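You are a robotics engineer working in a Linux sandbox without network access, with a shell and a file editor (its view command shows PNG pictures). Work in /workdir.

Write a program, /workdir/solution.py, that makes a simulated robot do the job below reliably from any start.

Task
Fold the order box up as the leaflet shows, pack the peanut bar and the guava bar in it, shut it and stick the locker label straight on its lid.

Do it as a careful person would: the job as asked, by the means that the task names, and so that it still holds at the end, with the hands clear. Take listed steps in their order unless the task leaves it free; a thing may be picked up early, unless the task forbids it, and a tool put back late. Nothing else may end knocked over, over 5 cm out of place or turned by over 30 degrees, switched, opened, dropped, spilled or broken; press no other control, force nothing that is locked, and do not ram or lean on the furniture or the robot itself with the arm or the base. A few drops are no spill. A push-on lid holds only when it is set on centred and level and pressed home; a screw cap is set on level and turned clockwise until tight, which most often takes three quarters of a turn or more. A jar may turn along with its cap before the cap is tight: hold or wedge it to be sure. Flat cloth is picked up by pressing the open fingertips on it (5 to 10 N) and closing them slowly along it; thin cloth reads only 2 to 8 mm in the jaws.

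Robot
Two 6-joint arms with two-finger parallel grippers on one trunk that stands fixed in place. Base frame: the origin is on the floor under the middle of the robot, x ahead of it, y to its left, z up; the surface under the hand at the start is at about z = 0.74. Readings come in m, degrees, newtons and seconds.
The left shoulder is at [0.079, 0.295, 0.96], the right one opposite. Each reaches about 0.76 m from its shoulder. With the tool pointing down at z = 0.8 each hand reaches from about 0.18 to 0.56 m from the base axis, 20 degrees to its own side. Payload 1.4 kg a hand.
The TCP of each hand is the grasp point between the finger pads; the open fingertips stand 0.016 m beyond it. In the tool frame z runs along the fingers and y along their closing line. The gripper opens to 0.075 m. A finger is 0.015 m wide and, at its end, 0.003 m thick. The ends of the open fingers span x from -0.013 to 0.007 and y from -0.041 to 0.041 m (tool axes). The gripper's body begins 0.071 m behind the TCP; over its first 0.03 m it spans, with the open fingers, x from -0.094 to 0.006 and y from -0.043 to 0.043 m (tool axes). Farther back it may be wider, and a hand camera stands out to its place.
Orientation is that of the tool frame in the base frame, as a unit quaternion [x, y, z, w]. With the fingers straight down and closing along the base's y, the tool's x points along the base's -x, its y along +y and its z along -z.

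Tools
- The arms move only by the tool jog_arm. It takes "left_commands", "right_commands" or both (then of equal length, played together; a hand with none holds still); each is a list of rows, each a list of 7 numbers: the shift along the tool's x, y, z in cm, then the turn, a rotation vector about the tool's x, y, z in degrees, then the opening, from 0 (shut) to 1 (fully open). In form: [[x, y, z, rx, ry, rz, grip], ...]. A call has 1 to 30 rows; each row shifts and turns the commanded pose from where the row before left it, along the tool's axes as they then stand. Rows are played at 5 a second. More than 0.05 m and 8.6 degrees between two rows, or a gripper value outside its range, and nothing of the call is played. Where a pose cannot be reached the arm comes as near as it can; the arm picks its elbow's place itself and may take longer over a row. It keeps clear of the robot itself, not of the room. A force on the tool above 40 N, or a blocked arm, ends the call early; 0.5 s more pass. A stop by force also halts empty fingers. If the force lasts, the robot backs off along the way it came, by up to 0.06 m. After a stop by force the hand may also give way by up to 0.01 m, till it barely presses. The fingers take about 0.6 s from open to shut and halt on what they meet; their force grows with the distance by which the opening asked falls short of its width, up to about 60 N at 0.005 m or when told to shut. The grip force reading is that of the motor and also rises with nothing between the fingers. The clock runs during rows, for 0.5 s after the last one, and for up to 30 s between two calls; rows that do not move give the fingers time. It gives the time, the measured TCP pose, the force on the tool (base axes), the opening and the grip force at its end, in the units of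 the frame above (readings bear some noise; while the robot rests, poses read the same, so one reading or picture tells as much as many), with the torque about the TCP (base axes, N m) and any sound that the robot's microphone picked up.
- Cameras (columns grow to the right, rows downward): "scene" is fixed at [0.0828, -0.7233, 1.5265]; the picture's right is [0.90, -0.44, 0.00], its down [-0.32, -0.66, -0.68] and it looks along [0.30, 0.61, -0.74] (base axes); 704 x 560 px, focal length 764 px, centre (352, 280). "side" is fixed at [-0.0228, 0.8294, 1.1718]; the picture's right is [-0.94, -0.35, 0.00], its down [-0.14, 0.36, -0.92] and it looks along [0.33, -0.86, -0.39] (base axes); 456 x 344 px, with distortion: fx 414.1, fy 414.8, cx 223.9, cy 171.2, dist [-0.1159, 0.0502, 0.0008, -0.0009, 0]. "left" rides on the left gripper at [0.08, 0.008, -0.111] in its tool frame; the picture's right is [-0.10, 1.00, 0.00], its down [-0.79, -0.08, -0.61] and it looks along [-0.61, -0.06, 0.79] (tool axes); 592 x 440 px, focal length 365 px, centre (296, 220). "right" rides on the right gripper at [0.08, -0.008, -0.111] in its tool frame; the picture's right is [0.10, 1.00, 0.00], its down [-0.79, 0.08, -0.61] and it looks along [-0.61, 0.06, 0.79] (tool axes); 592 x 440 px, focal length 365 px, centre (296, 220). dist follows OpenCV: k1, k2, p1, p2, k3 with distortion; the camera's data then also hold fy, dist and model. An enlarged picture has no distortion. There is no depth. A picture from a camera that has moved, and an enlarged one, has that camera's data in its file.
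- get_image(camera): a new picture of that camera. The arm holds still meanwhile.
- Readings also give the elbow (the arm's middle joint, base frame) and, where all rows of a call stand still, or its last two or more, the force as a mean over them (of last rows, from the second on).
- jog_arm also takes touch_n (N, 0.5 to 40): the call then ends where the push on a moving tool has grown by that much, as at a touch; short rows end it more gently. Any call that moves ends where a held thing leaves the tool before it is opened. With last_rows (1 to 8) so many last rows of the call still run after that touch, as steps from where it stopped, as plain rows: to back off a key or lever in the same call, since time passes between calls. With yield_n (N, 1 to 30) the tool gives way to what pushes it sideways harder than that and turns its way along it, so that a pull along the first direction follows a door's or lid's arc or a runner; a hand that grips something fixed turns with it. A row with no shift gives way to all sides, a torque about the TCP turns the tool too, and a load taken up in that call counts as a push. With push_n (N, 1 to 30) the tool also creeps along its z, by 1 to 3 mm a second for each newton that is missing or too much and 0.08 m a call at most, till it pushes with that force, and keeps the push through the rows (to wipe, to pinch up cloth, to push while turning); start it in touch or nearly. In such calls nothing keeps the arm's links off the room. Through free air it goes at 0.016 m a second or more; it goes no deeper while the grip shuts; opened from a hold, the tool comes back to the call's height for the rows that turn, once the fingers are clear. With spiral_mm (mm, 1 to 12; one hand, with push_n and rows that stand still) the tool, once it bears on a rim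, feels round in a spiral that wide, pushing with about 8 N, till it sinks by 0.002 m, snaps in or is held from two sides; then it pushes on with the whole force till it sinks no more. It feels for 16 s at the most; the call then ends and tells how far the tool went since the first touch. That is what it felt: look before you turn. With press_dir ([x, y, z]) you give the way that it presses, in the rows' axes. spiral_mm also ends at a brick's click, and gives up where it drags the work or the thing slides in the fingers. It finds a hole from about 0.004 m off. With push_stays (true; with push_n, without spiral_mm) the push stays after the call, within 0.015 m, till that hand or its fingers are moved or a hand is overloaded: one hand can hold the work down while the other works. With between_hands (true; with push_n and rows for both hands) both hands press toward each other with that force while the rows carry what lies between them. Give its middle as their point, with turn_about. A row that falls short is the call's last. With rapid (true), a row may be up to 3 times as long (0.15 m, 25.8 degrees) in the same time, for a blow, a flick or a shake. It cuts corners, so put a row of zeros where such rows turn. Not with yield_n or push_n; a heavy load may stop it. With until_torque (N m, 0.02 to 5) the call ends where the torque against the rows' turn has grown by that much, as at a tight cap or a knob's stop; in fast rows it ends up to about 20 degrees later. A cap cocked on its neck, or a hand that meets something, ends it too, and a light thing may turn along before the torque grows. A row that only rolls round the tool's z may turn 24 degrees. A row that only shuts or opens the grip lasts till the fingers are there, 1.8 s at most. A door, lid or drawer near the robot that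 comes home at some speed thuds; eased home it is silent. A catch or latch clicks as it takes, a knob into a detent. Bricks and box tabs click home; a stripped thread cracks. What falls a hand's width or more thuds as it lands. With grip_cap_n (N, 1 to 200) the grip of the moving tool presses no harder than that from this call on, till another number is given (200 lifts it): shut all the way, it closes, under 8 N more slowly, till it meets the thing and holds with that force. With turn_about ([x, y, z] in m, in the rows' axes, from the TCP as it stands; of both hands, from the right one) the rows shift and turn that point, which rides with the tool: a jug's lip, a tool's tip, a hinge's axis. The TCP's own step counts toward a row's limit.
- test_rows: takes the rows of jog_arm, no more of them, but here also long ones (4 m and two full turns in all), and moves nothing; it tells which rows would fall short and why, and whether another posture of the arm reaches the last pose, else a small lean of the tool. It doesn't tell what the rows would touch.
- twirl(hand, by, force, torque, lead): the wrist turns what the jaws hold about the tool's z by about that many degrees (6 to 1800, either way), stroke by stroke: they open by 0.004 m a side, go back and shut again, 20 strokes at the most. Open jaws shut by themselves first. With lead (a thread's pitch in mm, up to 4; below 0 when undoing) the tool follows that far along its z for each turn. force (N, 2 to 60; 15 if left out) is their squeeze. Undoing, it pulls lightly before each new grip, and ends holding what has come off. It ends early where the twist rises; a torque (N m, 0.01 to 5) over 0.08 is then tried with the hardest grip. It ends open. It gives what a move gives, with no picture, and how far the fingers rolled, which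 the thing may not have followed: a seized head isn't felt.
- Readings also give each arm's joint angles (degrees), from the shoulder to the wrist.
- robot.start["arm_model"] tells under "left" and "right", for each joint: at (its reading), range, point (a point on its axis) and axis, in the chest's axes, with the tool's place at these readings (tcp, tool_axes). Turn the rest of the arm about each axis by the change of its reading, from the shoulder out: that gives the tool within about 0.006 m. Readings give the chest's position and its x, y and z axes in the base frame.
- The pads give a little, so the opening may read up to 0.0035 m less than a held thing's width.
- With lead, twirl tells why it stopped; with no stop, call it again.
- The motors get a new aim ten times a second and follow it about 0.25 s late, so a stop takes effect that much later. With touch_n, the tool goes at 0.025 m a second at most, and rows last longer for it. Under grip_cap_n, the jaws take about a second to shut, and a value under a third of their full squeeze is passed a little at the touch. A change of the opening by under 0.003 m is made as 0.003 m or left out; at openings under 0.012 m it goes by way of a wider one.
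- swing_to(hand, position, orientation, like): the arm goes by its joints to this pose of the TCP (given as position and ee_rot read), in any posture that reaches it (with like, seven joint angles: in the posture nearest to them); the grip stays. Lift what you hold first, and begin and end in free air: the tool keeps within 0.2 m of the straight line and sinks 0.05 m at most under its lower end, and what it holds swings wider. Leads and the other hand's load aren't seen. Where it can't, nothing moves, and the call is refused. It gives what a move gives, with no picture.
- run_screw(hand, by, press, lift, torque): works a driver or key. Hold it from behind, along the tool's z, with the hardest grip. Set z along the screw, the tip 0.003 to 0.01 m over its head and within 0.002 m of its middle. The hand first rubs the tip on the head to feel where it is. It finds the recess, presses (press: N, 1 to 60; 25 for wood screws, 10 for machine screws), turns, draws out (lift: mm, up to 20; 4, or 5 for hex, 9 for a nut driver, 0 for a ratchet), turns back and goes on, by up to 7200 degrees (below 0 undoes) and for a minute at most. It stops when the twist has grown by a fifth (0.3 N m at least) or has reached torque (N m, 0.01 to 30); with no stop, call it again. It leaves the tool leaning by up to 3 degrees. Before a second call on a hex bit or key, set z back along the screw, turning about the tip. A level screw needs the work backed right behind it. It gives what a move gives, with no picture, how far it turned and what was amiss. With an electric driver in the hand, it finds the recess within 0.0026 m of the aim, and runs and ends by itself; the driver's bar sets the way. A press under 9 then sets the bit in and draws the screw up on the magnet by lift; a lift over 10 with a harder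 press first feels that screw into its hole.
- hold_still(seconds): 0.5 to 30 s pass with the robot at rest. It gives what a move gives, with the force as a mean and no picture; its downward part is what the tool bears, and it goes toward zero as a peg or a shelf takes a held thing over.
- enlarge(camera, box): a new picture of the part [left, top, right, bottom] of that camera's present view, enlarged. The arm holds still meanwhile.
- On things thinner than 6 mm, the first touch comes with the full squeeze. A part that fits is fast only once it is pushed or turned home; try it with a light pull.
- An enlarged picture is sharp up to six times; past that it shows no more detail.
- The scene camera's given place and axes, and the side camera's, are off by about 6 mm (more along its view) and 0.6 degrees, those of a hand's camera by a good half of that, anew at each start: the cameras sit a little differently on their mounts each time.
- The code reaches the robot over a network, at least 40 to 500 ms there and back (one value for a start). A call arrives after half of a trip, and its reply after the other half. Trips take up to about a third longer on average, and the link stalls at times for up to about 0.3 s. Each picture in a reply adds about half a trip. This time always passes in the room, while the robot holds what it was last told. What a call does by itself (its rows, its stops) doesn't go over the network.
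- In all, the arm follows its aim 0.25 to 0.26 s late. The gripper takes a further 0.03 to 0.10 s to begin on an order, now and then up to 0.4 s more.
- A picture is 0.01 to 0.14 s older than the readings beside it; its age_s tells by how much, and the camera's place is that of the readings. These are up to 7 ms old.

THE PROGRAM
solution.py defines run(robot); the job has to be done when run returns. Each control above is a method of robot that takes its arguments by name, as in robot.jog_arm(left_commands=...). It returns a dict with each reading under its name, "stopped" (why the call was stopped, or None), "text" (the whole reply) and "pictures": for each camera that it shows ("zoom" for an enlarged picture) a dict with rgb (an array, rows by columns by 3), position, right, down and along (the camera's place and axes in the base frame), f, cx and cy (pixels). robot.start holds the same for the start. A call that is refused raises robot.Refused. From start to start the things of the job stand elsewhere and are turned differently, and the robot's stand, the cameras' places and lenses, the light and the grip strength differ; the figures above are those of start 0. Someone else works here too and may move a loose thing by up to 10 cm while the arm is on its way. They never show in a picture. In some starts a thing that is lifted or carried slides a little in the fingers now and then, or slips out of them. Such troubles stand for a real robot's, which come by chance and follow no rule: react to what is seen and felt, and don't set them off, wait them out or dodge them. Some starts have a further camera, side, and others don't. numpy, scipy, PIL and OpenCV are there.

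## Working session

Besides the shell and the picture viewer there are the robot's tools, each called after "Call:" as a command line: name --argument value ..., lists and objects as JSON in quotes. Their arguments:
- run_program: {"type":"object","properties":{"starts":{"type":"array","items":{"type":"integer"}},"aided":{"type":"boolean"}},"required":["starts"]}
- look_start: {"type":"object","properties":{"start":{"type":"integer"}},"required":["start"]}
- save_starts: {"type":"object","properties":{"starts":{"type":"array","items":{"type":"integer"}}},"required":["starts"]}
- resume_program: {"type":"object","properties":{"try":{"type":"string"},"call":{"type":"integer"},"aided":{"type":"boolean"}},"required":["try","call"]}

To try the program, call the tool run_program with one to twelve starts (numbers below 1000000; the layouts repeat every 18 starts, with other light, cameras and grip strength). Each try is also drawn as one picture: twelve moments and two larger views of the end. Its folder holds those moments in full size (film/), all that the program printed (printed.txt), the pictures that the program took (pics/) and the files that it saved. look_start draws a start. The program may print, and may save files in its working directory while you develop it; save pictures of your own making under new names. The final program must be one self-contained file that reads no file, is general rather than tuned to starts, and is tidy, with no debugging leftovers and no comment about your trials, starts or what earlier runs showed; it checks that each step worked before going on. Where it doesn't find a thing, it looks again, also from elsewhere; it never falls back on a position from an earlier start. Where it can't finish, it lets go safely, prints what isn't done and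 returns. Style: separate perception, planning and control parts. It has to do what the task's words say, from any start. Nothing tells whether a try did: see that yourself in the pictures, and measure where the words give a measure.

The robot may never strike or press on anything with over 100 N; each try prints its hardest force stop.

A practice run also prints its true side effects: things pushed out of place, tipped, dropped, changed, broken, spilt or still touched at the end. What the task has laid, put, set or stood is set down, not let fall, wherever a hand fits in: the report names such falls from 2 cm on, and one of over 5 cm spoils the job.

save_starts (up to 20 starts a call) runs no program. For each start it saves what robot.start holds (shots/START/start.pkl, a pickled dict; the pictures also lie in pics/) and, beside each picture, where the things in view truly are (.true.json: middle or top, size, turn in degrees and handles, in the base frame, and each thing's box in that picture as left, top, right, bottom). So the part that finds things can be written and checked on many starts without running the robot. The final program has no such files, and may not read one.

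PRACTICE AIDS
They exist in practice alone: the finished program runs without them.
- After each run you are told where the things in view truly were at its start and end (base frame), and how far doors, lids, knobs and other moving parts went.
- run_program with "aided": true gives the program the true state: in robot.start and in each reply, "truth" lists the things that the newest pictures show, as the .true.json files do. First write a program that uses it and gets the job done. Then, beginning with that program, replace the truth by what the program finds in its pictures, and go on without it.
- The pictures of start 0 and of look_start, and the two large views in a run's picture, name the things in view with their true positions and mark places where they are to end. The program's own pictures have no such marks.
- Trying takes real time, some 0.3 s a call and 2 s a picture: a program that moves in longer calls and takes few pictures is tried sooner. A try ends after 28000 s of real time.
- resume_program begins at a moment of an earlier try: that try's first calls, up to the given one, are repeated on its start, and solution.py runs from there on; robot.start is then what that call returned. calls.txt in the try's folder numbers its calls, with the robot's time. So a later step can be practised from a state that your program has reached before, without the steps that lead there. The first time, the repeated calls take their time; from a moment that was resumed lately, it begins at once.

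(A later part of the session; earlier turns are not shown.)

```bash
cd /workdir && cat src/a_geom.py src/b_model.py src/c0_world.py
```

```text
import re
from contextlib import suppress
from copy import copy
from dataclasses import dataclass, field, replace
from functools import partial
from itertools import chain as in_turn, islice, product

import cv2
import numpy as np
from scipy.ndimage import map_coordinates
from scipy.optimize import least_squares
from scipy.spatial.transform import Rotation

# ----------------------------------------------------------------------------------------------
# Geometry: poses are 4 x 4 matrices, lengths in m, angles in degrees
# ----------------------------------------------------------------------------------------------

X, Y, Z = np.eye(3)
MM = 0.001
TABLE = 0.74
SIDES = ("left", "right")
SIGN = {"left": 1.0, "right": -1.0}
OTHER = {"left": "right", "right": "left"}


def unit(v):
    v = np.asarray(v, float)
    return v / np.maximum(np.linalg.norm(v, axis=-1, keepdims=True), 1e-12)


def dot(a, b):
    return (a * b).sum(axis=-1)


def sin(degrees):
    return np.sin(np.radians(degrees))


def cos(degrees):
    return np.cos(np.radians(degrees))


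def rotvec(v):
    """The rotation matrix of a rotation vector in radians."""
    return cv2.Rodrigues(np.asarray(v, float))[0]


def rot(axis, degrees):
    K = np.array([[0, -axis[2], axis[1]], [axis[2], 0, -axis[0]], [-axis[1], axis[0], 0]])
    angle = np.asarray(degrees, float)[..., None, None]
    return np.eye(3) + sin(angle) * K + (1 - cos(angle)) * (K @ K)


def log_rot(R):
    return Rotation.from_matrix(R).as_rotvec()


def pose(R=np.eye(3), p=(0.0, 0.0, 0.0)):
    T = np.zeros(np.broadcast_shapes(np.shape(R)[:-2], np.shape(p)[:-1]) + (4, 4))
    T[..., :3, :3], T[..., :3, 3], T[..., 3, 3] = R, p, 1.0
    return T


def inv(T):
    return pose(T[:3, :3].T, -T[:3, :3].T @ T[:3, 3])


def apply(T, points):
    points = np.asarray(points, float)
    if T.ndim == 2 or points.ndim == 1:
        return points @ np.swapaxes(T[..., :3, :3], -1, -2) + T[..., :3, 3]
    return points @ np.swapaxes(T[..., :3, :3], -1, -2) + T[..., None, :3, 3]


def shifted(T, by):
    return pose(T[..., :3, :3], T[..., :3, 3] + by)


def slid(T, by):
    """The pose moved along the table by mm in x and y, and turned by degrees."""
    return pose(rot(Z, by[2]) @ T[:3, :3], T[:3, 3] + [by[0] * MM, by[1] * MM, 0])


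def yaw_of(T):
    return np.degrees(np.arctan2(T[1, 0], T[0, 0]))


def turn_about(point, axis, degrees):
    R = rot(axis, degrees)
    return pose(R, point - R @ np.asarray(point, float))


def gap(A, B):
    """Distance and angle between two poses."""
    cosine = (np.trace(A[:3, :3].T @ B[:3, :3]) - 1) / 2
    return np.linalg.norm(A[:3, 3] - B[:3, 3]), np.degrees(np.arccos(np.clip(cosine, -1, 1)))


def apart(A, B, size=0.08):
    """About how far the points of a thing of this size are apart in two poses."""
    distance, angle = gap(A, B)
    return np.hypot(distance, size * np.radians(angle))


def blend(A, B, s):
    R = A[:3, :3] @ rotvec(s * log_rot(A[:3, :3].T @ B[:3, :3]))
    return pose(R, (1 - s) * A[:3, 3] + s * B[:3, 3])


def nudge(values):
    """The pose of a small shift in mm and a turn in degrees."""
    return pose(rotvec(np.radians(values[3:])), values[:3] * MM)


def span(start, end, stride):
    return np.linspace(start, end, int(abs(end - start) / stride) + 2)


def wrap(degrees, period=360.0):
    return (degrees + period / 2) % period - period / 2


# ----------------------------------------------------------------------------------------------
# Arm kinematics
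# ----------------------------------------------------------------------------------------------

ARM_BASE = {"left": np.array([0.06, 0.3, 0.96]), "right": np.array([0.06, -0.3, 0.96])}
LINKS = np.array([[0, 0, 0], [0.02, 0, 0], [0, 0, 0.264], [0.245, 0, 0.06], [0.074, 0, 0], [0, 0, 0]], float)
JOINT_AXES = np.array([Z, Y, Y, Y, Z, X])
FLANGE_TO_TIP = pose(np.array([-Z, Y, X]).T, (0.1823, 0.0, -0.044))
TCP_TO_TIP = pose(p=(0.0, 0.0, 0.016))
TIP_TO_TCP = inv(TCP_TO_TIP)
WIDEST = 0.075
FULL_GRIP = 200.0
LINK_MASSES = [(1, 1.47, (0, 0, 0.13)), (2, 0.98, (0.12, 0, 0.054)), (3, 0.47, (0.054, 0, 0.04)),
               (4, 0.4, (0, 0, 0)), (5, 0.7, (0.075, 0, 0))]
JOINT_STIFFNESS = np.array([80.0, 80.0, 80.0, 10.0, 10.0, 10.0])  # N m a radian
JOINT_LOW = np.array([-140.0, -84.0, -84.0, -84.0, -84.0, -114.0])
JOINT_HIGH = np.array([140.0, 114.0, 81.0, 84.0, 84.0, 114.0])


def joints_from_reading(side, reading):
    s = SIGN[side]
    a = reading
    return np.array([-s * a[0], a[1], a[3] - 90, a[4], s * (a[5] - 90), -s * a[6]])


def joints_to_reading(side, q):
    s = SIGN[side]
    return [float(a) for a in (-s * q[0], q[1], 0, q[2] + 90, q[3], 90 + s * q[4], -s * q[5])]


def joint_margin(q):
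    """Degrees left to the nearest joint's end; negative where the joints can't be set so."""
    return np.nan_to_num(np.minimum(q - JOINT_LOW, JOINT_HIGH - q).min(axis=-1), nan=-90.0)


class Chain:
    """An arm's links, from its base to the point between its fingertips."""

    def __init__(self, side, misplacement=np.eye(4)):
        self.side, self.base = side, pose(p=ARM_BASE[side]) @ misplacement

    def frames(self, q):
        """The frames after each of the six joints, and that of the tips."""
        T, frames = self.base, []
        for i, (link, axis) in enumerate(zip(LINKS, JOINT_AXES)):
            T = T @ pose(rot(axis, q[..., i]), link)
            frames.append(T)
        return frames + [T @ FLANGE_TO_TIP]

    def forward(self, q):
        return self.frames(q)[-1]

    def inverse(self, tip):
        """The elbow-up joint angles for tip poses; NaN where they are out of reach."""
        F = inv(self.base) @ tip @ inv(FLANGE_TO_TIP)
        w = F[..., :3, 3]
        yaw = np.arctan2(w[..., 1], w[..., 0])
        M = rot(Z, -np.degrees(yaw)) @ F[..., :3, :3]
        pitch = np.arctan2(-M[..., 2, 0], M[..., 0, 0])
        swing = np.arcsin(np.clip(M[..., 1, 0], -1, 1))
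        roll = np.arctan2(-M[..., 1, 2], M[..., 1, 1])
        r = np.hypot(w[..., 0], w[..., 1]) - LINKS[1, 0] - LINKS[4, 0] * np.cos(pitch)
        h = w[..., 2] + LINKS[4, 0] * np.sin(pitch)
        upper, fore = LINKS[2, 2], np.linalg.norm(LINKS[3])
        cosine = (r * r + h * h - upper ** 2 - fore ** 2) / (2 * upper * fore)
        bend = np.arccos(np.where(np.abs(cosine) > 1, np.nan, cosine))
        shoulder = np.arctan2(r, h) - np.arctan2(fore * np.sin(bend), upper + fore * np.cos(bend))
        elbow = bend - np.arctan2(LINKS[3, 0], LINKS[3, 2])
        return np.degrees(np.stack([yaw, shoulder, elbow, pitch - shoulder - elbow, swing, roll], axis=-1))

    def jacobian(self, q, short=0.0):
        """How a point this far short of the tips moves with each joint's radian."""
        frames = self.frames(q)
        point = apply(frames[-1], -short * Z)
        return np.stack([np.cross(F[..., :3, :3] @ a, point - F[..., :3, 3]) for F, a in zip(frames, JOINT_AXES)], -1)

    def give(self, q):
        """The degrees by which each joint gives for a newton at the fingertips."""
        return np.degrees(self.jacobian(q) / JOINT_STIFFNESS)

    def gravity_torque(self, q):
        frames, torque = self.frames(q), np.zeros(q.shape)
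        for link, mass, centre in LINK_MASSES:
            place = apply(frames[link], centre)
            for i in range(link + 1):
                lever, axis = place - frames[i][..., :3, 3], frames[i][..., :3, :3] @ JOINT_AXES[i]
                torque[..., i] += 9.81 * mass * (lever[..., 0] * axis[..., 1] - lever[..., 1] * axis[..., 0])
        return torque


AS_BUILT = {side: Chain(side) for side in SIDES}  # the arms as the robot itself reckons them
# ----------------------------------------------------------------------------------------------
# The order box: rigid panels on creases. Its frame lies in the middle of the bottom panel,
# with x toward the lid, y to the left and z up.
# ----------------------------------------------------------------------------------------------

CARD = 0.003  # thickness of the board


class Panel:
    """A panel as it lies in the flat blank. Corners are in mm; a third entry marks that the
    edge from that corner on is a crease and not a cut."""

    def __init__(self, parent, pivot, axis, corners, holes=()):
        self.parent = parent
        self.pivot = np.array([pivot[0], pivot[1], 0.0]) / 1000
        self.axis = np.asarray(axis, float)
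        self.outline = np.array([[c[0], c[1], 0.0] for c in corners]) / 1000
        self.holes = [np.array([[c[0], c[1], 0.0] for c in hole]) / 1000 for hole in holes]
        self.edges = np.vstack([self._sample(self.outline, [len(c) == 2 for c in corners], 1.0)]
                               + [self._sample(hole, [True] * len(hole), -1.0) for hole in self.holes])
        self.outward = np.cross(Z, self.axis)

    @staticmethod
    def _sample(loop, is_cut, outward, spacing=0.004):
        """Rows of a point on the edge, the way out of the panel there, and whether the edge is cut."""
        following, rows = np.roll(loop, -1, axis=0), []
        outward *= np.sign(np.cross(loop, following)[:, 2].sum())
        for a, b, cut in zip(loop, following, is_cut):
            count = int(np.linalg.norm(b - a) / spacing + 0.1)
            rows += [[*(a + (i + 0.5) / count * (b - a)), *(outward * np.cross(unit(b - a), Z)), cut] for i in range(count)]
        return rows


def make_panels():
    c = "crease"
    notch = [(-115.3 + 10.5 * np.sin(a), 10.5 * np.cos(a)) for a in np.linspace(0, np.pi, 7)]
    corner = [(255 + 22 * np.sin(a), 55.7 + 22 * np.cos(a)) for a in np.linspace(0, np.pi / 2, 6)]
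    slots = [[(a * 18, b * 84.6), (a * 42, b * 84.6), (a * 42, b * 89), (a * 18, b * 89)]
             for a in (1, -1) for b in (1, -1)]
    panels = {
        "bottom": Panel("table", (56.5, 0), Y,
                        [(56.5, 93.2, c), (-56.5, 93.2, c), (-56.5, -93.2, c), (56.5, -93.2, c)], slots),
        "front": Panel("bottom", (-56.5, 0), Y,
                       [(-56.5, 90, c), (-115.3, 90)] + notch + [(-115.3, -90, c), (-56.5, -90, c)]),
        "back": Panel("table", (56.5, 0), -Y, [(56.5, 90, c), (114.2, 90, c), (114.2, -90, c), (56.5, -90, c)]),
        "lid": Panel("back", (114.2, 0), -Y, [(114.2, 82, c), (223.6, 82, c), (223.6, -82, c), (114.2, -82, c)]),
        "tuck": Panel("lid", (223.6, 0), -Y,
                      [(223.6, 77.7)] + corner + [(u, -v) for u, v in corner[::-1]] + [(223.6, -77.7, c)]),
    }
    ear = [(113, 90), (111.1, 118.2), (96.9, 143), (64, 143), (59.5, 138.4), (59.5, 90, c)]
    wing = [(218.8, 82), (201.5, 131.5), (164, 131.5), (149, 122.8), (137, 113.8), (126.2, 103), (120, 92.4),
            (118, 82, c)]
    inner = [(54.3, 158.1), (51, 215), (41, 215), (39, 218.3), (21, 218.3), (19, 215)]
    inner += [(-u, v) for u, v in inner[:0:-1]] + [(-54.3, 158.1, c)]
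    outer = [(58.3, 93.2), (58.3, 151.3, c), (-58.3, 151.3), (-58.3, 93.2, c)]
    top = [(54.5, 151.3), (54.5, 158.1, c), (-54.5, 158.1), (-54.5, 151.3, c)]
    for side, s in SIGN.items():
        def mirrored(corners, along=1.0):
            return [(along * p[0], s * p[1]) + tuple(p[2:]) for p in corners]
        panels[side + " front ear"] = Panel("front", (0, s * 90), s * X, mirrored(ear, -1.0))
        panels[side + " back ear"] = Panel("back", (0, s * 90), s * X, mirrored(ear))
        panels[side + " wing"] = Panel("lid", (0, s * 82), s * X, mirrored(wing))
        panels[side + " outer"] = Panel("bottom", (0, s * 93.2), s * X, mirrored(outer))
        panels[side + " top"] = Panel(side + " outer", (0, s * 151.3), s * X, mirrored(top))
        panels[side + " inner"] = Panel(side + " top", (0, s * 158.1), s * X, mirrored(inner))
    return panels


PANELS = make_panels()


def side_panels(side):
    return [side + part for part in (" outer", " top", " inner", " front ear", " back ear")]


def bend_range(name):
    """The least and the greatest angle that a crease takes."""
    return {"bottom": (0, 90), "ear": (-70, 112), "outer": (0, 90.5), "top": (0, 95), "inner": (0, 110), "lid": (-14, 91.5),
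            "wing": (-90, 165)}.get(name.split()[-1], (0, 165))


def panel_frames(angles, box=np.eye(4)):
    """For each panel, the pose that carries its points in the flat blank to where they are.
    The bottom's angle, like the back wall's, is that by which it is tipped up about the crease between them."""
    frames = {}
    for name, panel in PANELS.items():
        frames[name] = frames.get(panel.parent, box) @ turn_about(panel.pivot, panel.axis, angles.get(name, 0.0))
    return frames
# ----------------------------------------------------------------------------------------------
# The work place
# ----------------------------------------------------------------------------------------------

BARS = ("peanut bar", "guava bar")
BAR = np.array([0.085, 0.052, 0.017])
FEEDER = np.array([0.143, 0.12, 0.075])  # with the label that stands out from it
LEAFLET_LEAN = 25
SHELF_FRONT, SHELF_TOP = 0.15, 0.894  # both arms stand on this shelf


class Failure(Exception):
    """A step that didn't work or can't be made."""


class FellShort(Failure):
    """A move that the robot cut short to keep clear of itself."""


@dataclass
class Block:
    frame: np.ndarray
    half: np.ndarray
    berth: float = 0.025  # the room that an arm should leave to it
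    weight: float = 4.0

    def gaps(self, balls):
        local = np.abs(apply(inv(self.frame).astype(np.float32), balls[0])) - np.float32(self.half)
        x, y, z = np.moveaxis(local, -1, 0)
        outside = np.sqrt(np.maximum(x, 0) ** 2 + np.maximum(y, 0) ** 2 + np.maximum(z, 0) ** 2)
        return outside + np.minimum(np.maximum(np.maximum(x, y), z), 0) - balls[1]


class World:
    """What is known of the work place."""

    crease_strength = 0.9  # N m for each metre of crease

    def __init__(self):
        self.box = None
        self.angles = dict.fromkeys(PANELS, 0.0)
        self.worked = {}  # the creases that have been bent since they were last seen, with the range of that
        self.fast = set()  # and those that can't move any more
        self.bars = {}  # the poses of those that aren't packed
        self.carried = None
        self.label = None  # its pose on the feeder, with x toward the feeder
        self.leaflet = None
        self.table_edge = None

    def blocks(self):
        """The things that stand in an arm's way, apart from the box."""
        blocks = {name: Block(bar, BAR / 2, 0.012, 2.0) for name, bar in self.bars.items() if name != self.carried}
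        if self.label is not None:
            blocks["feeder"] = Block(self.label @ pose(p=(0.048, 0, -FEEDER[2] / 2)), FEEDER / 2)
        if self.leaflet is not None:
            blocks["leaflet"] = Block(self.leaflet @ pose(rot(Y, LEAFLET_LEAN)) @ pose(p=(0.05, 0, 0.15)), np.array([0.05, 0.215, 0.16]))
        return blocks

    def bend(self, angles):
        for name, angle in angles.items():
            passed = [angle, self.angles[name], *self.worked.get(name, ())]
            self.angles[name], self.worked[name] = angle, (min(passed), max(passed))

    @property
    def is_flat(self):
        return not self.worked and not any(self.angles.values())

    @property
    def levelled(self):
        """The creases that move when the bottom is pressed down; the weight of the lid may have tipped it up."""
        return {"bottom": 0.0, "back": self.angles["back"] + self.angles["bottom"]} if self.angles["bottom"] > 4 else {}

    def frames(self, **moved):
        return panel_frames({**self.angles, **moved}, self.box)

    def corners(self):
        return np.vstack([apply(frame, PANELS[name].outline) for name, frame in self.frames().items()])
```

```bash
cd /workdir && cat src/c2_vision.py src/c3_things.py
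```

```text
# ==============================================================================================
# PERCEPTION: the box and its creases by their edges, the other things by their colours
# ==============================================================================================

COARSE = 4  # pixels to one of those in which areas are compared


class View:
    """A picture, in colours that make the table white, and the place that it was taken from."""

    def __init__(self, picture, place, white, doubt=(0.2, 0.02), robot=np.zeros((0, 4))):
        self.place, self.f, self.centre = place, picture["f"], np.array([picture["cx"], picture["cy"]])
        self.image = (cv2.GaussianBlur(picture["rgb"].astype(np.float32), (0, 0), 0.7) + 4) / np.float32(white)
        self.doubt = doubt  # by how many mm and degrees the place may be off
        self.robot, self.cardness = self._areas(robot)

    def _areas(self, balls):
        """Coarse maps: of where the robot is in the picture, and of card (1) against other things (-1)."""
        colours = self.image[::COARSE, ::COARSE]
        middles, card = apply(inv(self.place), balls[:, :3]), is_card(colours)
        tangents = np.sqrt(np.maximum(dot(middles, middles) - balls[:, 3] ** 2, 0))
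        robot = ~card & (self.rays() @ middles.T > np.where(tangents > 0.03, tangents, np.inf)).any(axis=2)
        return np.float32(robot), np.float32(np.where(card, 1, (robot | (colours[..., 1] < 0.3)) - 1))

    def rays(self):
        """The sight lines of the coarse maps, in the camera's axes."""
        pixels = np.indices(self.image.shape[1::-1]).T[::COARSE, ::COARSE]
        return unit(np.dstack([(pixels - self.centre) / self.f, np.ones(pixels.shape[:2])]))

    def project(self, points):
        seen = apply(inv(self.place), points)
        return self.centre + self.f * seen[..., :2] / np.maximum(seen[..., 2:], 0.001)

    def sample(self, pixels, image=None):
        """The values at pixels that are given as an array of rows; near zero outside the picture."""
        return cv2.remap(self.image if image is None else image, np.clip(pixels, -9, 9999).astype(np.float32), None,
                         cv2.INTER_LINEAR, borderValue=(1e-3,) * 3)


def tints(colours):
    """How far the colours are from white toward yellow, and from yellow toward red."""
    return np.log(colours[..., 0] / colours[..., 2]), np.log(colours[..., 0] / colours[..., 1])


def is_card(colours):
    warm, red = tints(colours)
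    return (warm > 0.24) & (warm < 0.8) & (np.abs(red - 0.39 * warm) < 0.075) & (colours[..., 1] > 0.12)


def hull_planes(outline, count=14):
    """The lines round a panel, as rows (a, b, c) with a x + b y + c > 0 inside."""
    corners = cv2.convexHull(outline[:, :2].astype(np.float32))[:, 0]
    inward = unit((np.roll(corners, -1, axis=0) - corners) @ [[0, 1], [-1, 0]])
    return np.resize(np.column_stack([inward, -(corners * inward).sum(axis=1)]), (count, 3))


def lineage(name):
    return [name] + lineage(PANELS[name].parent) if name in PANELS else []


NAMES = list(PANELS)
BORDERS = np.array([hull_planes(panel.outline) for panel in PANELS.values()], np.float32)
CARRIES = np.array([[crease in lineage(name) for name in NAMES] for crease in NAMES])
EDGE_PANEL = np.concatenate([[i] * len(panel.edges) for i, panel in enumerate(PANELS.values())])
EDGES = np.vstack([panel.edges for panel in PANELS.values()])


def cast(frames, eye, points):
    """For each panel and each sight line to a point, the share of the way at which they meet."""
    axes = frames[:, :3, :3]
    start = np.einsum("pi,pij->pj", eye - frames[:, :3, 3], axes).astype(np.float32)[..., None]
    way = np.swapaxes(axes, 1, 2).astype(np.float32) @ (points - eye).T.astype(np.float32)
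    share = -start[:, 2] / (way[:, 2] + 1e-9)
    spot = start + share[:, None] * way
    spot[:, 2] = 1
    return np.where(((BORDERS @ spot).min(axis=1) > 0) & (share > 0), share, np.inf)


class Sighting:
    """The edges of the box that a view should show, and where within some mm of there it shows them."""

    def __init__(self, view, frames, reach, stride=1):
        frames, eye = np.array(list(frames.values())), view.place[:3, 3]
        panel, edges = EDGE_PANEL[::stride], EDGES[::stride]
        axes, cut = frames[panel, :3, :3], edges[:, 6] > 0
        points = np.einsum("nij,nj->ni", axes, edges[:, :3]) + frames[panel, :3, 3]
        outward, ray = np.einsum("nij,nj->ni", axes, edges[:, 3:6]), unit(points - eye)
        face = axes[..., 2] * -np.sign(dot(axes[..., 2], ray))[:, None]
        across = np.cross(ray, np.cross(face, outward))
        length, across = np.linalg.norm(across, axis=1), unit(across)
        points = points + np.where(cut[:, None], face, across) * CARD / 2
        before = cast(frames, eye, points - 0.002 * across)
        before[panel, np.arange(len(panel))] = np.inf
        free = np.isinf(cast(frames, eye, points + 0.005 * across).min(axis=0))
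        pixels = view.project(points)
        keep = ((before.min(axis=0) > 0.999) & (cut | free) & (length > 0.25) & (dot(across, outward) > 0.2)
                & ((pixels > 2) & (pixels < np.array(view.image.shape[1::-1]) - 3)).all(axis=1))
        keep[0] = True
        self.panel, self.points, self.across, self.length = panel[keep], points[keep], across[keep], length[keep] * stride
        strip = np.maximum(0, -dot(face, across) * cut)[keep] * CARD / MM
        self._match(view, pixels[keep], strip, free[keep], reach)

    def _match(self, view, pixels, strip, free, reach):
        """Goes across each edge, from the card's face outward, to where its colour ends."""
        normal = view.project(self.points + MM * self.across) - pixels
        self.pixel = 1 / np.maximum(np.linalg.norm(normal, axis=1), 1e-6)
        step, rows = np.maximum(reach / 10, 0.7 * self.pixel), np.arange(len(pixels))
        spots = pixels[:, None] + (normal * step[:, None])[:, None] * np.arange(-15, 26)[:, None]
        line, robot = view.sample(spots), view.sample(spots / COARSE, view.robot) > 0.5
        at, card = np.arange(4, 27), is_card(line)
        offsets = np.outer(step, at - 15)
        contrast = np.abs((line[:, at + 1] - line[:, at - 1]) / line[:, at - 3]).max(axis=2)
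        unrest = np.abs(line[:, at - 4, 1] / line[:, at - 3, 1] - 1)
        beyond = np.minimum(at + 3 + np.round(strip / step).astype(int)[:, None], 40)
        able = card[:, at - 3] & card[:, at - 4] & ~(robot[:, at + 4] & (line[:, at + 4, 1] < 0.5)) & ~(free[:, None] & card[rows[:, None], beyond])
        able &= (contrast > 0.04 + 2.5 * unrest) & (np.abs(offsets) <= reach + step[:, None] / 2)
        able[:, 1:-1] &= (contrast[:, 1:-1] >= contrast[:, :-2]) & (contrast[:, 1:-1] >= contrast[:, 2:])
        merit = able * np.minimum(contrast, 0.15) * (1 - 0.5 * np.abs(offsets) / (reach + step[:, None]))
        best = 1 + merit[:, 1:-1].argmax(axis=1)
        a, b, c = (contrast[rows, best + i] for i in (-1, 0, 1))
        self.offset = offsets[rows, best] + step * np.clip((a - c) / np.minimum(2 * (a - 2 * b + c), -1e-6), -1, 1)
        self.found = able[rows, best]
        self.blur = strip * (strip < 2 * np.maximum(self.pixel, step))
        self.covered = ~self.found & (robot[:, 10] | robot[:, 20] | ~card[:, 10] & (line[:, 10, 1] < 0.35))

    def score(self, reach):
        """For each edge point, how well the picture bears it out; the dark robot may cover it."""
        return self.length * (self.found * (1 - 0.6 * np.minimum(1, (self.offset / reach) ** 2)) - 0.4 * ~self.covered)


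def covered_card(view, frames):
    """The square mm of card in a view that the box's panels cover, less those of other things."""
    mask = np.zeros_like(view.cardness)
    for name, frame in frames.items():
        corners = view.project(apply(frame, PANELS[name].outline)) / COARSE
        cv2.fillPoly(mask, [np.int32(np.round(np.clip(corners, -9999, 9999)))], 1.0)
    return (mask * view.cardness).sum() * (COARSE * gap(view.place, frames["bottom"])[0] / view.f / MM) ** 2


AREA = 60  # the square mm of silhouette that count as much as one edge point
MARGIN = 2.5  # the edge points by which a guess has to beat the present state
FOCUS = pose(p=(0.0, 0.0, 0.13))  # a camera's misplacement is reckoned at this point before it


def misplaced(place, values):
    return place @ FOCUS @ nudge(values) @ inv(FOCUS)


class Fit:
    """The place of the box, its creases and the places of the cameras, drawn onto the edges in pictures."""

    def __init__(self, views, box, angles):
        self.views, self.box, self.angles = views, box, dict(angles)
        self.given = [view.place for view in views]
        self.nudges = np.zeros((len(views), 6))

    def sightings(self, reach, stride=1, **moved):
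        frames = panel_frames({**self.angles, **moved}, self.box)
        return [Sighting(view, frames, reach, stride) for view in self.views]

    def score(self, reach, **moved):
        """How well edges and silhouettes agree with the pictures if these creases are so."""
        frames = panel_frames({**self.angles, **moved}, self.box)
        return sum(Sighting(view, frames, reach, 2).score(reach).sum() + covered_card(view, frames) / AREA for view in self.views)

    def choose(self, states, expected, caution):
        """Takes the best of these states of some creases, and tells whether that is a new one. The farther
        a state is from what is expected, the better the pictures have to bear it out."""
        def merit(state):
            return self.score(4, **state) - caution * max(abs(angle - expected[name]) for name, angle in state.items())

        present = {name: self.angles[name] for name in states[0]}
        best = max(states, key=merit)
        is_new = merit(best) > merit(present) + MARGIN
        self.angles.update(best if is_new else {})
        return is_new

    def refine(self, reaches, box_doubt, crease_doubts):
        """Each doubt tells by how many mm or degrees that value may be off."""
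        creases = [NAMES.index(name) for name in crease_doubts]
        doubts = np.r_[box_doubt, box_doubt, box_doubt / 2, list(crease_doubts.values()),
                       np.repeat([view.doubt for view in self.views], 3)]
        shared = 3 + len(creases)
        values = np.r_[np.zeros(shared), self.nudges.ravel()]
        for reach in reaches:
            firmness, pull = np.diag(doubts ** -2.0), -values / doubts ** 2
            frames = panel_frames(self.angles, self.box)
            for i, (view, seen) in enumerate(zip(self.views, self.sightings(reach))):
                points, across, offset, panel = (a[seen.found] for a in (seen.points, seen.across, seen.offset, seen.panel))

                def turning(frame, pivot):
                    return np.cross(points - apply(frame, pivot), across) @ frame[:3, :3] * np.radians(1) / MM

                J = np.zeros((len(points), len(values)))
                J[:, :2], J[:, 2] = across[:, :2], turning(self.box, 0 * Z)[:, 2]
                for column, (name, crease) in enumerate(zip(crease_doubts, creases), 3):
                    J[:, column] = turning(frames[name], PANELS[name].pivot) @ PANELS[name].axis * CARRIES[crease, panel]
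                J[:, shared + 6 * i:][:, :6] = -np.hstack([across @ view.place[:3, :3], turning(view.place, FOCUS[:3, 3])])
                spread = (np.maximum(0.5 * seen.pixel, reach / 5) + seen.blur)[seen.found]
                weight = seen.length[seen.found] / (spread ** 2 + offset ** 2 / 3) / 10
                firmness, pull = firmness + J.T * weight @ J, pull + J.T * weight @ offset
            change = np.linalg.solve(firmness, pull)
            values, self.box = values + change, slid(self.box, change)
            self.angles.update({name: np.clip(self.angles[name] + by, *bend_range(name)) for name, by in zip(crease_doubts, change[3:])})
            self.nudges = values[shared:].reshape(-1, 6)
            for view, given, by in zip(self.views, self.given, self.nudges):
                view.place = misplaced(given, by)
        self.spread = np.linalg.inv(firmness)
        return self

    def tally(self):
        """For each panel, how many of its edge points are found where they should be, and how many should be seen."""
        return sum(np.array([np.bincount(seen.panel, seen.length * kind, len(NAMES)) for kind in (seen.found, ~seen.covered)])
                   for seen in self.sightings(2.5))

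    def support(self):
        """How many edge points are found where they should be, and what share that is."""
        good, total = self.tally().sum(axis=1)
        return good, good / (total + 1)


def guesses(name, least=-180, most=180):
    """The states in which a crease may be if it has been between these angles; those of a side wall go together."""
    if name.endswith("outer"):
        sprung = [(outer, *rest) for outer in np.arange(0, 91, 7.5) for rest in ((1, 1), (14, 1), (36, 62), (50, 63), (55, 35))]
        rolled = [(90, 70, 110), (90, 80, 100), (90, 90, 90)]
        return [dict(zip(side_panels(name.split()[0]), state)) for state in sprung + rolled]
    return [{name: angle} for angle in span(*np.clip([least - 25, most + 15], *bend_range(name)), 3 if name == "back" else 5)]


def fit_box(views, box, angles, worked, fast=(), reach=8):
    """The worked creases may be anywhere in the range that is given for them and the fast ones are as they were.
    So are the others, about, unless what they carry isn't seen there."""
    fit = Fit(views, box, angles)
    doubts = {name: 8.0 if name in worked else 3.0 if abs(angles[name]) > 5 else 0.5 for name in NAMES if name not in fast}
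    fit.refine((reach, (reach + 5) / 2, 5), reach, doubts)
    for _ in range(3):
        (good, total), is_settled = fit.tally() @ CARRIES.T, True
        for i, name in enumerate(NAMES):
            is_missed = good[i] < 0.62 * total[i] - 6
            if name in doubts and not name.endswith(("top", "inner")) and (name in worked or is_missed and name != "bottom"):
                if fit.choose(guesses(name, *worked.get(name, ())), angles, 0.06 if name in worked else 0.2):
                    doubts[name], is_settled = 8.0, False
                    good, total = fit.refine((5, 3), 3, doubts).tally() @ CARRIES.T
        if is_settled:
            break
    return fit.refine((4, 3, 2), 3, doubts)


def better(fit, other):
    """The first fit, unless the pictures clearly speak for the other."""
    return other if other.support()[1] > fit.support()[1] + 0.05 else fit
def grid(xs, ys, z):
    return np.stack(np.broadcast_arrays(xs[:, None], ys, z), axis=-1)


WORK_AREA = grid(np.arange(0.15, 0.65, 0.012), np.arange(-0.33, 0.33, 0.012), TABLE).reshape(-1, 1, 3)


def table_colour(picture):
    view = View(picture, camera_pose(picture), 1.0)
    colours = view.sample(view.project(WORK_AREA))[:, 0]
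    colours = colours[colours[:, 2] > 0.8 * np.percentile(colours[colours[:, 2] > 1, 2], 90)]
    return np.median(colours, axis=0)


def search_box(views, angles, yaws):
    """The pose in which the box, folded as it is, has card inside its edges and none outside."""
    frames, edges = np.array(list(panel_frames(angles).values()))[EDGE_PANEL], EDGES
    rims = [np.einsum("nij,nj->ni", frames[:, :3, :3], edges[:, :3] + by * edges[:, 3:6]) + frames[:, :3, 3] for by in (-0.011, 0.011)]
    scores = 0.0
    for view in views:
        inner, outer = (rim[edges[:, 6] > 0][::6] for rim in rims)
        mask = np.maximum(is_card(view.image), 0.5 * (view.image[..., 1] < 0.4)).astype(np.float32) - 0.5
        scores += np.array([sum(sign * view.sample(view.project(WORK_AREA + rim @ rot(Z, yaw).T), mask).sum(axis=1)
                                for sign, rim in ((2, inner), (-1, outer))) for yaw in yaws])
    turn, spot = np.unravel_index(scores.argmax(), scores.shape)
    return pose(rot(Z, yaws[turn]), WORK_AREA[spot, 0] + Z * CARD / 2)


def align_to_blank(view, box):
    """Roughly, the place from which the flat blank would have the silhouette that a view shows."""
    cell, middle = 0.004, 100
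    blank = np.full((2 * middle, 2 * middle), -1.0)
    for panel in PANELS.values():
        cv2.fillPoly(blank, [np.int32(np.round(panel.outline[:, 1::-1] / cell + middle))], 1.0)
    blank, cardness = cv2.GaussianBlur(blank, (0, 0), 2.5), view.cardness[::3, ::3]
    rays, cardness = view.rays()[::3, ::3][cardness != 0], cardness[cardness != 0]

    def misses(values):
        place = inv(box) @ misplaced(view.place, values)
        ways = rays @ place[:3, :3].T
        spots = place[:2, 3] + ways[:, :2] * place[2, 3] / np.maximum(-ways[:, 2:], 0.01)
        expected = map_coordinates(blank, spots.T / cell + middle, order=1, mode="nearest")
        return np.r_[0.6 * (expected - cardness), values / np.repeat(view.doubt, 3)]

    return misplaced(view.place, least_squares(misses, np.zeros(6), x_scale=np.repeat(view.doubt, 3), max_nfev=30).x)


def is_yellow(warm, red):
    return (warm - red > 0.58) & (red > 0.12)


def is_red(warm, red):
    return (red > 0.4) & (warm - red < 0.3 * red)


def is_lime(warm, red):
    return (warm - red > 0.5) & (red < 0.03)


# What is looked for: colour, size and height of the middle. Of the label it is the strip along its far edge.
LOOKS = {"peanut bar": (is_yellow, BAR, TABLE + BAR[2] / 2),
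         "guava bar": (is_red, BAR, TABLE + BAR[2] / 2),
         "label": (is_lime, np.array([0.0105, 0.076, 0.0]), TABLE + FEEDER[2] + 0.0005)}
STRIP_TO_LABEL = pose(p=(-0.0178, 0.0, 0.0))


def patches(view, name, height):
    """The patches of a thing's colour that lie over the table, largest first: where each is, and its outline."""
    mask = LOOKS[name][0](*tints(view.image)) & (view.image[..., 0] > 0.15)
    bridge = int(0.007 * view.f / np.linalg.norm(view.place[:3, 3] - WORK_AREA.mean(axis=0))) * 2 + 3
    mask = cv2.morphologyEx(cv2.medianBlur(mask.astype(np.uint8), 3), cv2.MORPH_CLOSE, np.ones((bridge, bridge), np.uint8))
    found = []
    for outline in cv2.findContours(mask, cv2.RETR_EXTERNAL, cv2.CHAIN_APPROX_SIMPLE)[0]:
        ray = view.place[:3, :3] @ np.r_[((outline.min(axis=0) + outline.max(axis=0))[0] / 2 - view.centre) / view.f, 1]
        depth = (height - view.place[2, 3]) / ray[2]
        place, area = view.place[:3, 3] + depth * ray, cv2.contourArea(outline) * (depth / view.f) ** 2
        if depth > 0 and 0.1 < place[0] < 0.82 and abs(place[1]) < 0.72 and 5e-5 < area < 0.01:
            found.append((area, pose(p=place), outline[:, 0]))
    return [entry[1:] for entry in sorted(found, key=lambda entry: -entry[0])]


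def fit_thing(view, name, height):
    """The pose of a thing that lies level with its middle at this height; None if the view doesn't show it whole."""
    corners = np.array(list(product((-0.5, 0.5), repeat=3))) * LOOKS[name][1]
    ways = np.array([cos(np.arange(0, 360, 3)), sin(np.arange(0, 360, 3))])
    for start, outline in patches(view, name, height)[:3]:
        extent, pixel = (outline @ ways).max(axis=0), (inv(view.place) @ start)[2, 3] / view.f / MM

        def placed(values):
            return shifted(slid(start, [*values[:2], wrap(values[2], 180)]), values[4] * MM * Z)

        def misses(values):
            return np.r_[((view.project(apply(placed(values), corners)) @ ways).max(axis=0) - extent) * pixel - values[3],
                         values[4] / view.doubt[0] * 0.8]

        best = min((least_squares(misses, [0, 0, yaw, 0, 0], loss="soft_l1", f_scale=0.7, max_nfev=25) for yaw in (-60, 1, 60)),
                   key=lambda result: result.cost)
        if np.percentile(np.abs(best.fun), 90) < 2.2 and abs(best.x[3]) < 2 + 2 * pixel and abs(best.x[4]) < min(0.08 * pixel * view.f, 25):
            return placed(best.x) @ (STRIP_TO_LABEL if name == "label" else np.eye(4))
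    return None


def fit_strip(views, guess):
    """The pose of the label's strip in the air, near the guess, where a part of it may be hidden; None if no view shows it."""
    ends, lines = np.outer((-0.5, 0.5), LOOKS["label"][1] * Y), []
    for view in views:
        pixel = (inv(view.place) @ guess)[2, 3] / view.f / MM
        for _, outline in patches(view, "label", guess[2, 3])[:1]:
            middle, sides, angle = cv2.minAreaRect(outline)
            if max(sides) * pixel > 30 and np.linalg.norm(view.project(guess[:3, 3]) - middle) * pixel < 40:
                lines.append((view, middle, rot(Z, angle + 90 * (sides[1] > sides[0]))[:2, :2] * pixel, max(sides) * pixel))

    def misses(values):
        rows = [values / (8, 8, 6, 4, 1, 10)]
        for view, middle, axes, length in lines:
            along, across = ((view.project(apply(guess @ nudge(values), ends)) - middle) @ axes).T
            hidden = abs(np.ptp(view.project(apply(guess, ends)) @ axes[:, 0]) - length)
            rows.append([along.mean() / (2 + hidden), across.mean() / 2, (across[1] - across[0]) / (1 + hidden / 10)])
        return np.concatenate(rows)

    return guess @ nudge(least_squares(misses, np.zeros(6), loss="soft_l1", f_scale=2).x) if lines else None


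def find_table_edge(view):
    """The x of the table's front edge, or that of the robot's shelf if the view shows no edge before it."""
    eye, xs = view.place[:3, 3], np.arange(0.13, 0.37, 0.002)
    colours = view.sample(view.project(grid(xs, np.arange(-0.4, 0.45, 0.005), TABLE)))
    bare = ((np.abs(tints(colours)[0]) < 0.15) & (colours[..., 1] > 0.5))[5:] & (colours[:-5, :, 1] > 0.01)
    sharp = np.abs(np.log(colours[5:] / colours[:-5])).max(axis=2) > 0.12
    hidden = SHELF_FRONT + max(0.0, SHELF_FRONT - eye[0]) * (SHELF_TOP - TABLE) / (eye[2] - SHELF_TOP)
    edges = xs[2:-3][((bare & sharp).sum(axis=1) > 12 + 0.65 * bare.sum(axis=1)) & (xs[2:-3] > hidden + 0.02)]
    return edges.max(initial=SHELF_FRONT) - 0.004


def find_leaflet(views):
    """How well the leaflet's two rows of five brown drawings are seen, and the pose of the middle of its foot."""
    columns = (0.083 * np.arange(-2, 3)[:, None] + [-0.022, 0, 0.022]).ravel()
    drawn, blank = (grid(-np.array(heights), columns, 0.0).reshape(-1, 3) @ rot(Y, 90 + LEAFLET_LEAN).T
                    for heights in ((0.062, 0.084, 0.2, 0.218), (0.018, 0.135, 0.16, 0.29)))

    def merit(view, feet):
        brown = np.where(tints(view.image[::COARSE, ::COARSE])[0] > 0.08, np.abs(view.cardness), view.cardness / 2)
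        on, off = (view.sample(view.project(apply(feet, spots)) / COARSE, brown) for spots in (drawn, blank))
        return on.mean(axis=1) - 1.5 * np.maximum(off, 0).mean(axis=1)

    spots, found = grid(np.arange(0.5, 0.93, 0.01), np.arange(-0.3, 0.4, 0.012), TABLE).reshape(-1, 3), []
    for yaw in np.arange(-27, 28, 3):
        merits = sum(merit(view, pose(rot(Z, yaw), spots)) for view in views)
        found.append((merits.max(), pose(rot(Z, yaw), spots[merits.argmax()])))
    return max(found, key=lambda entry: entry[0])
```

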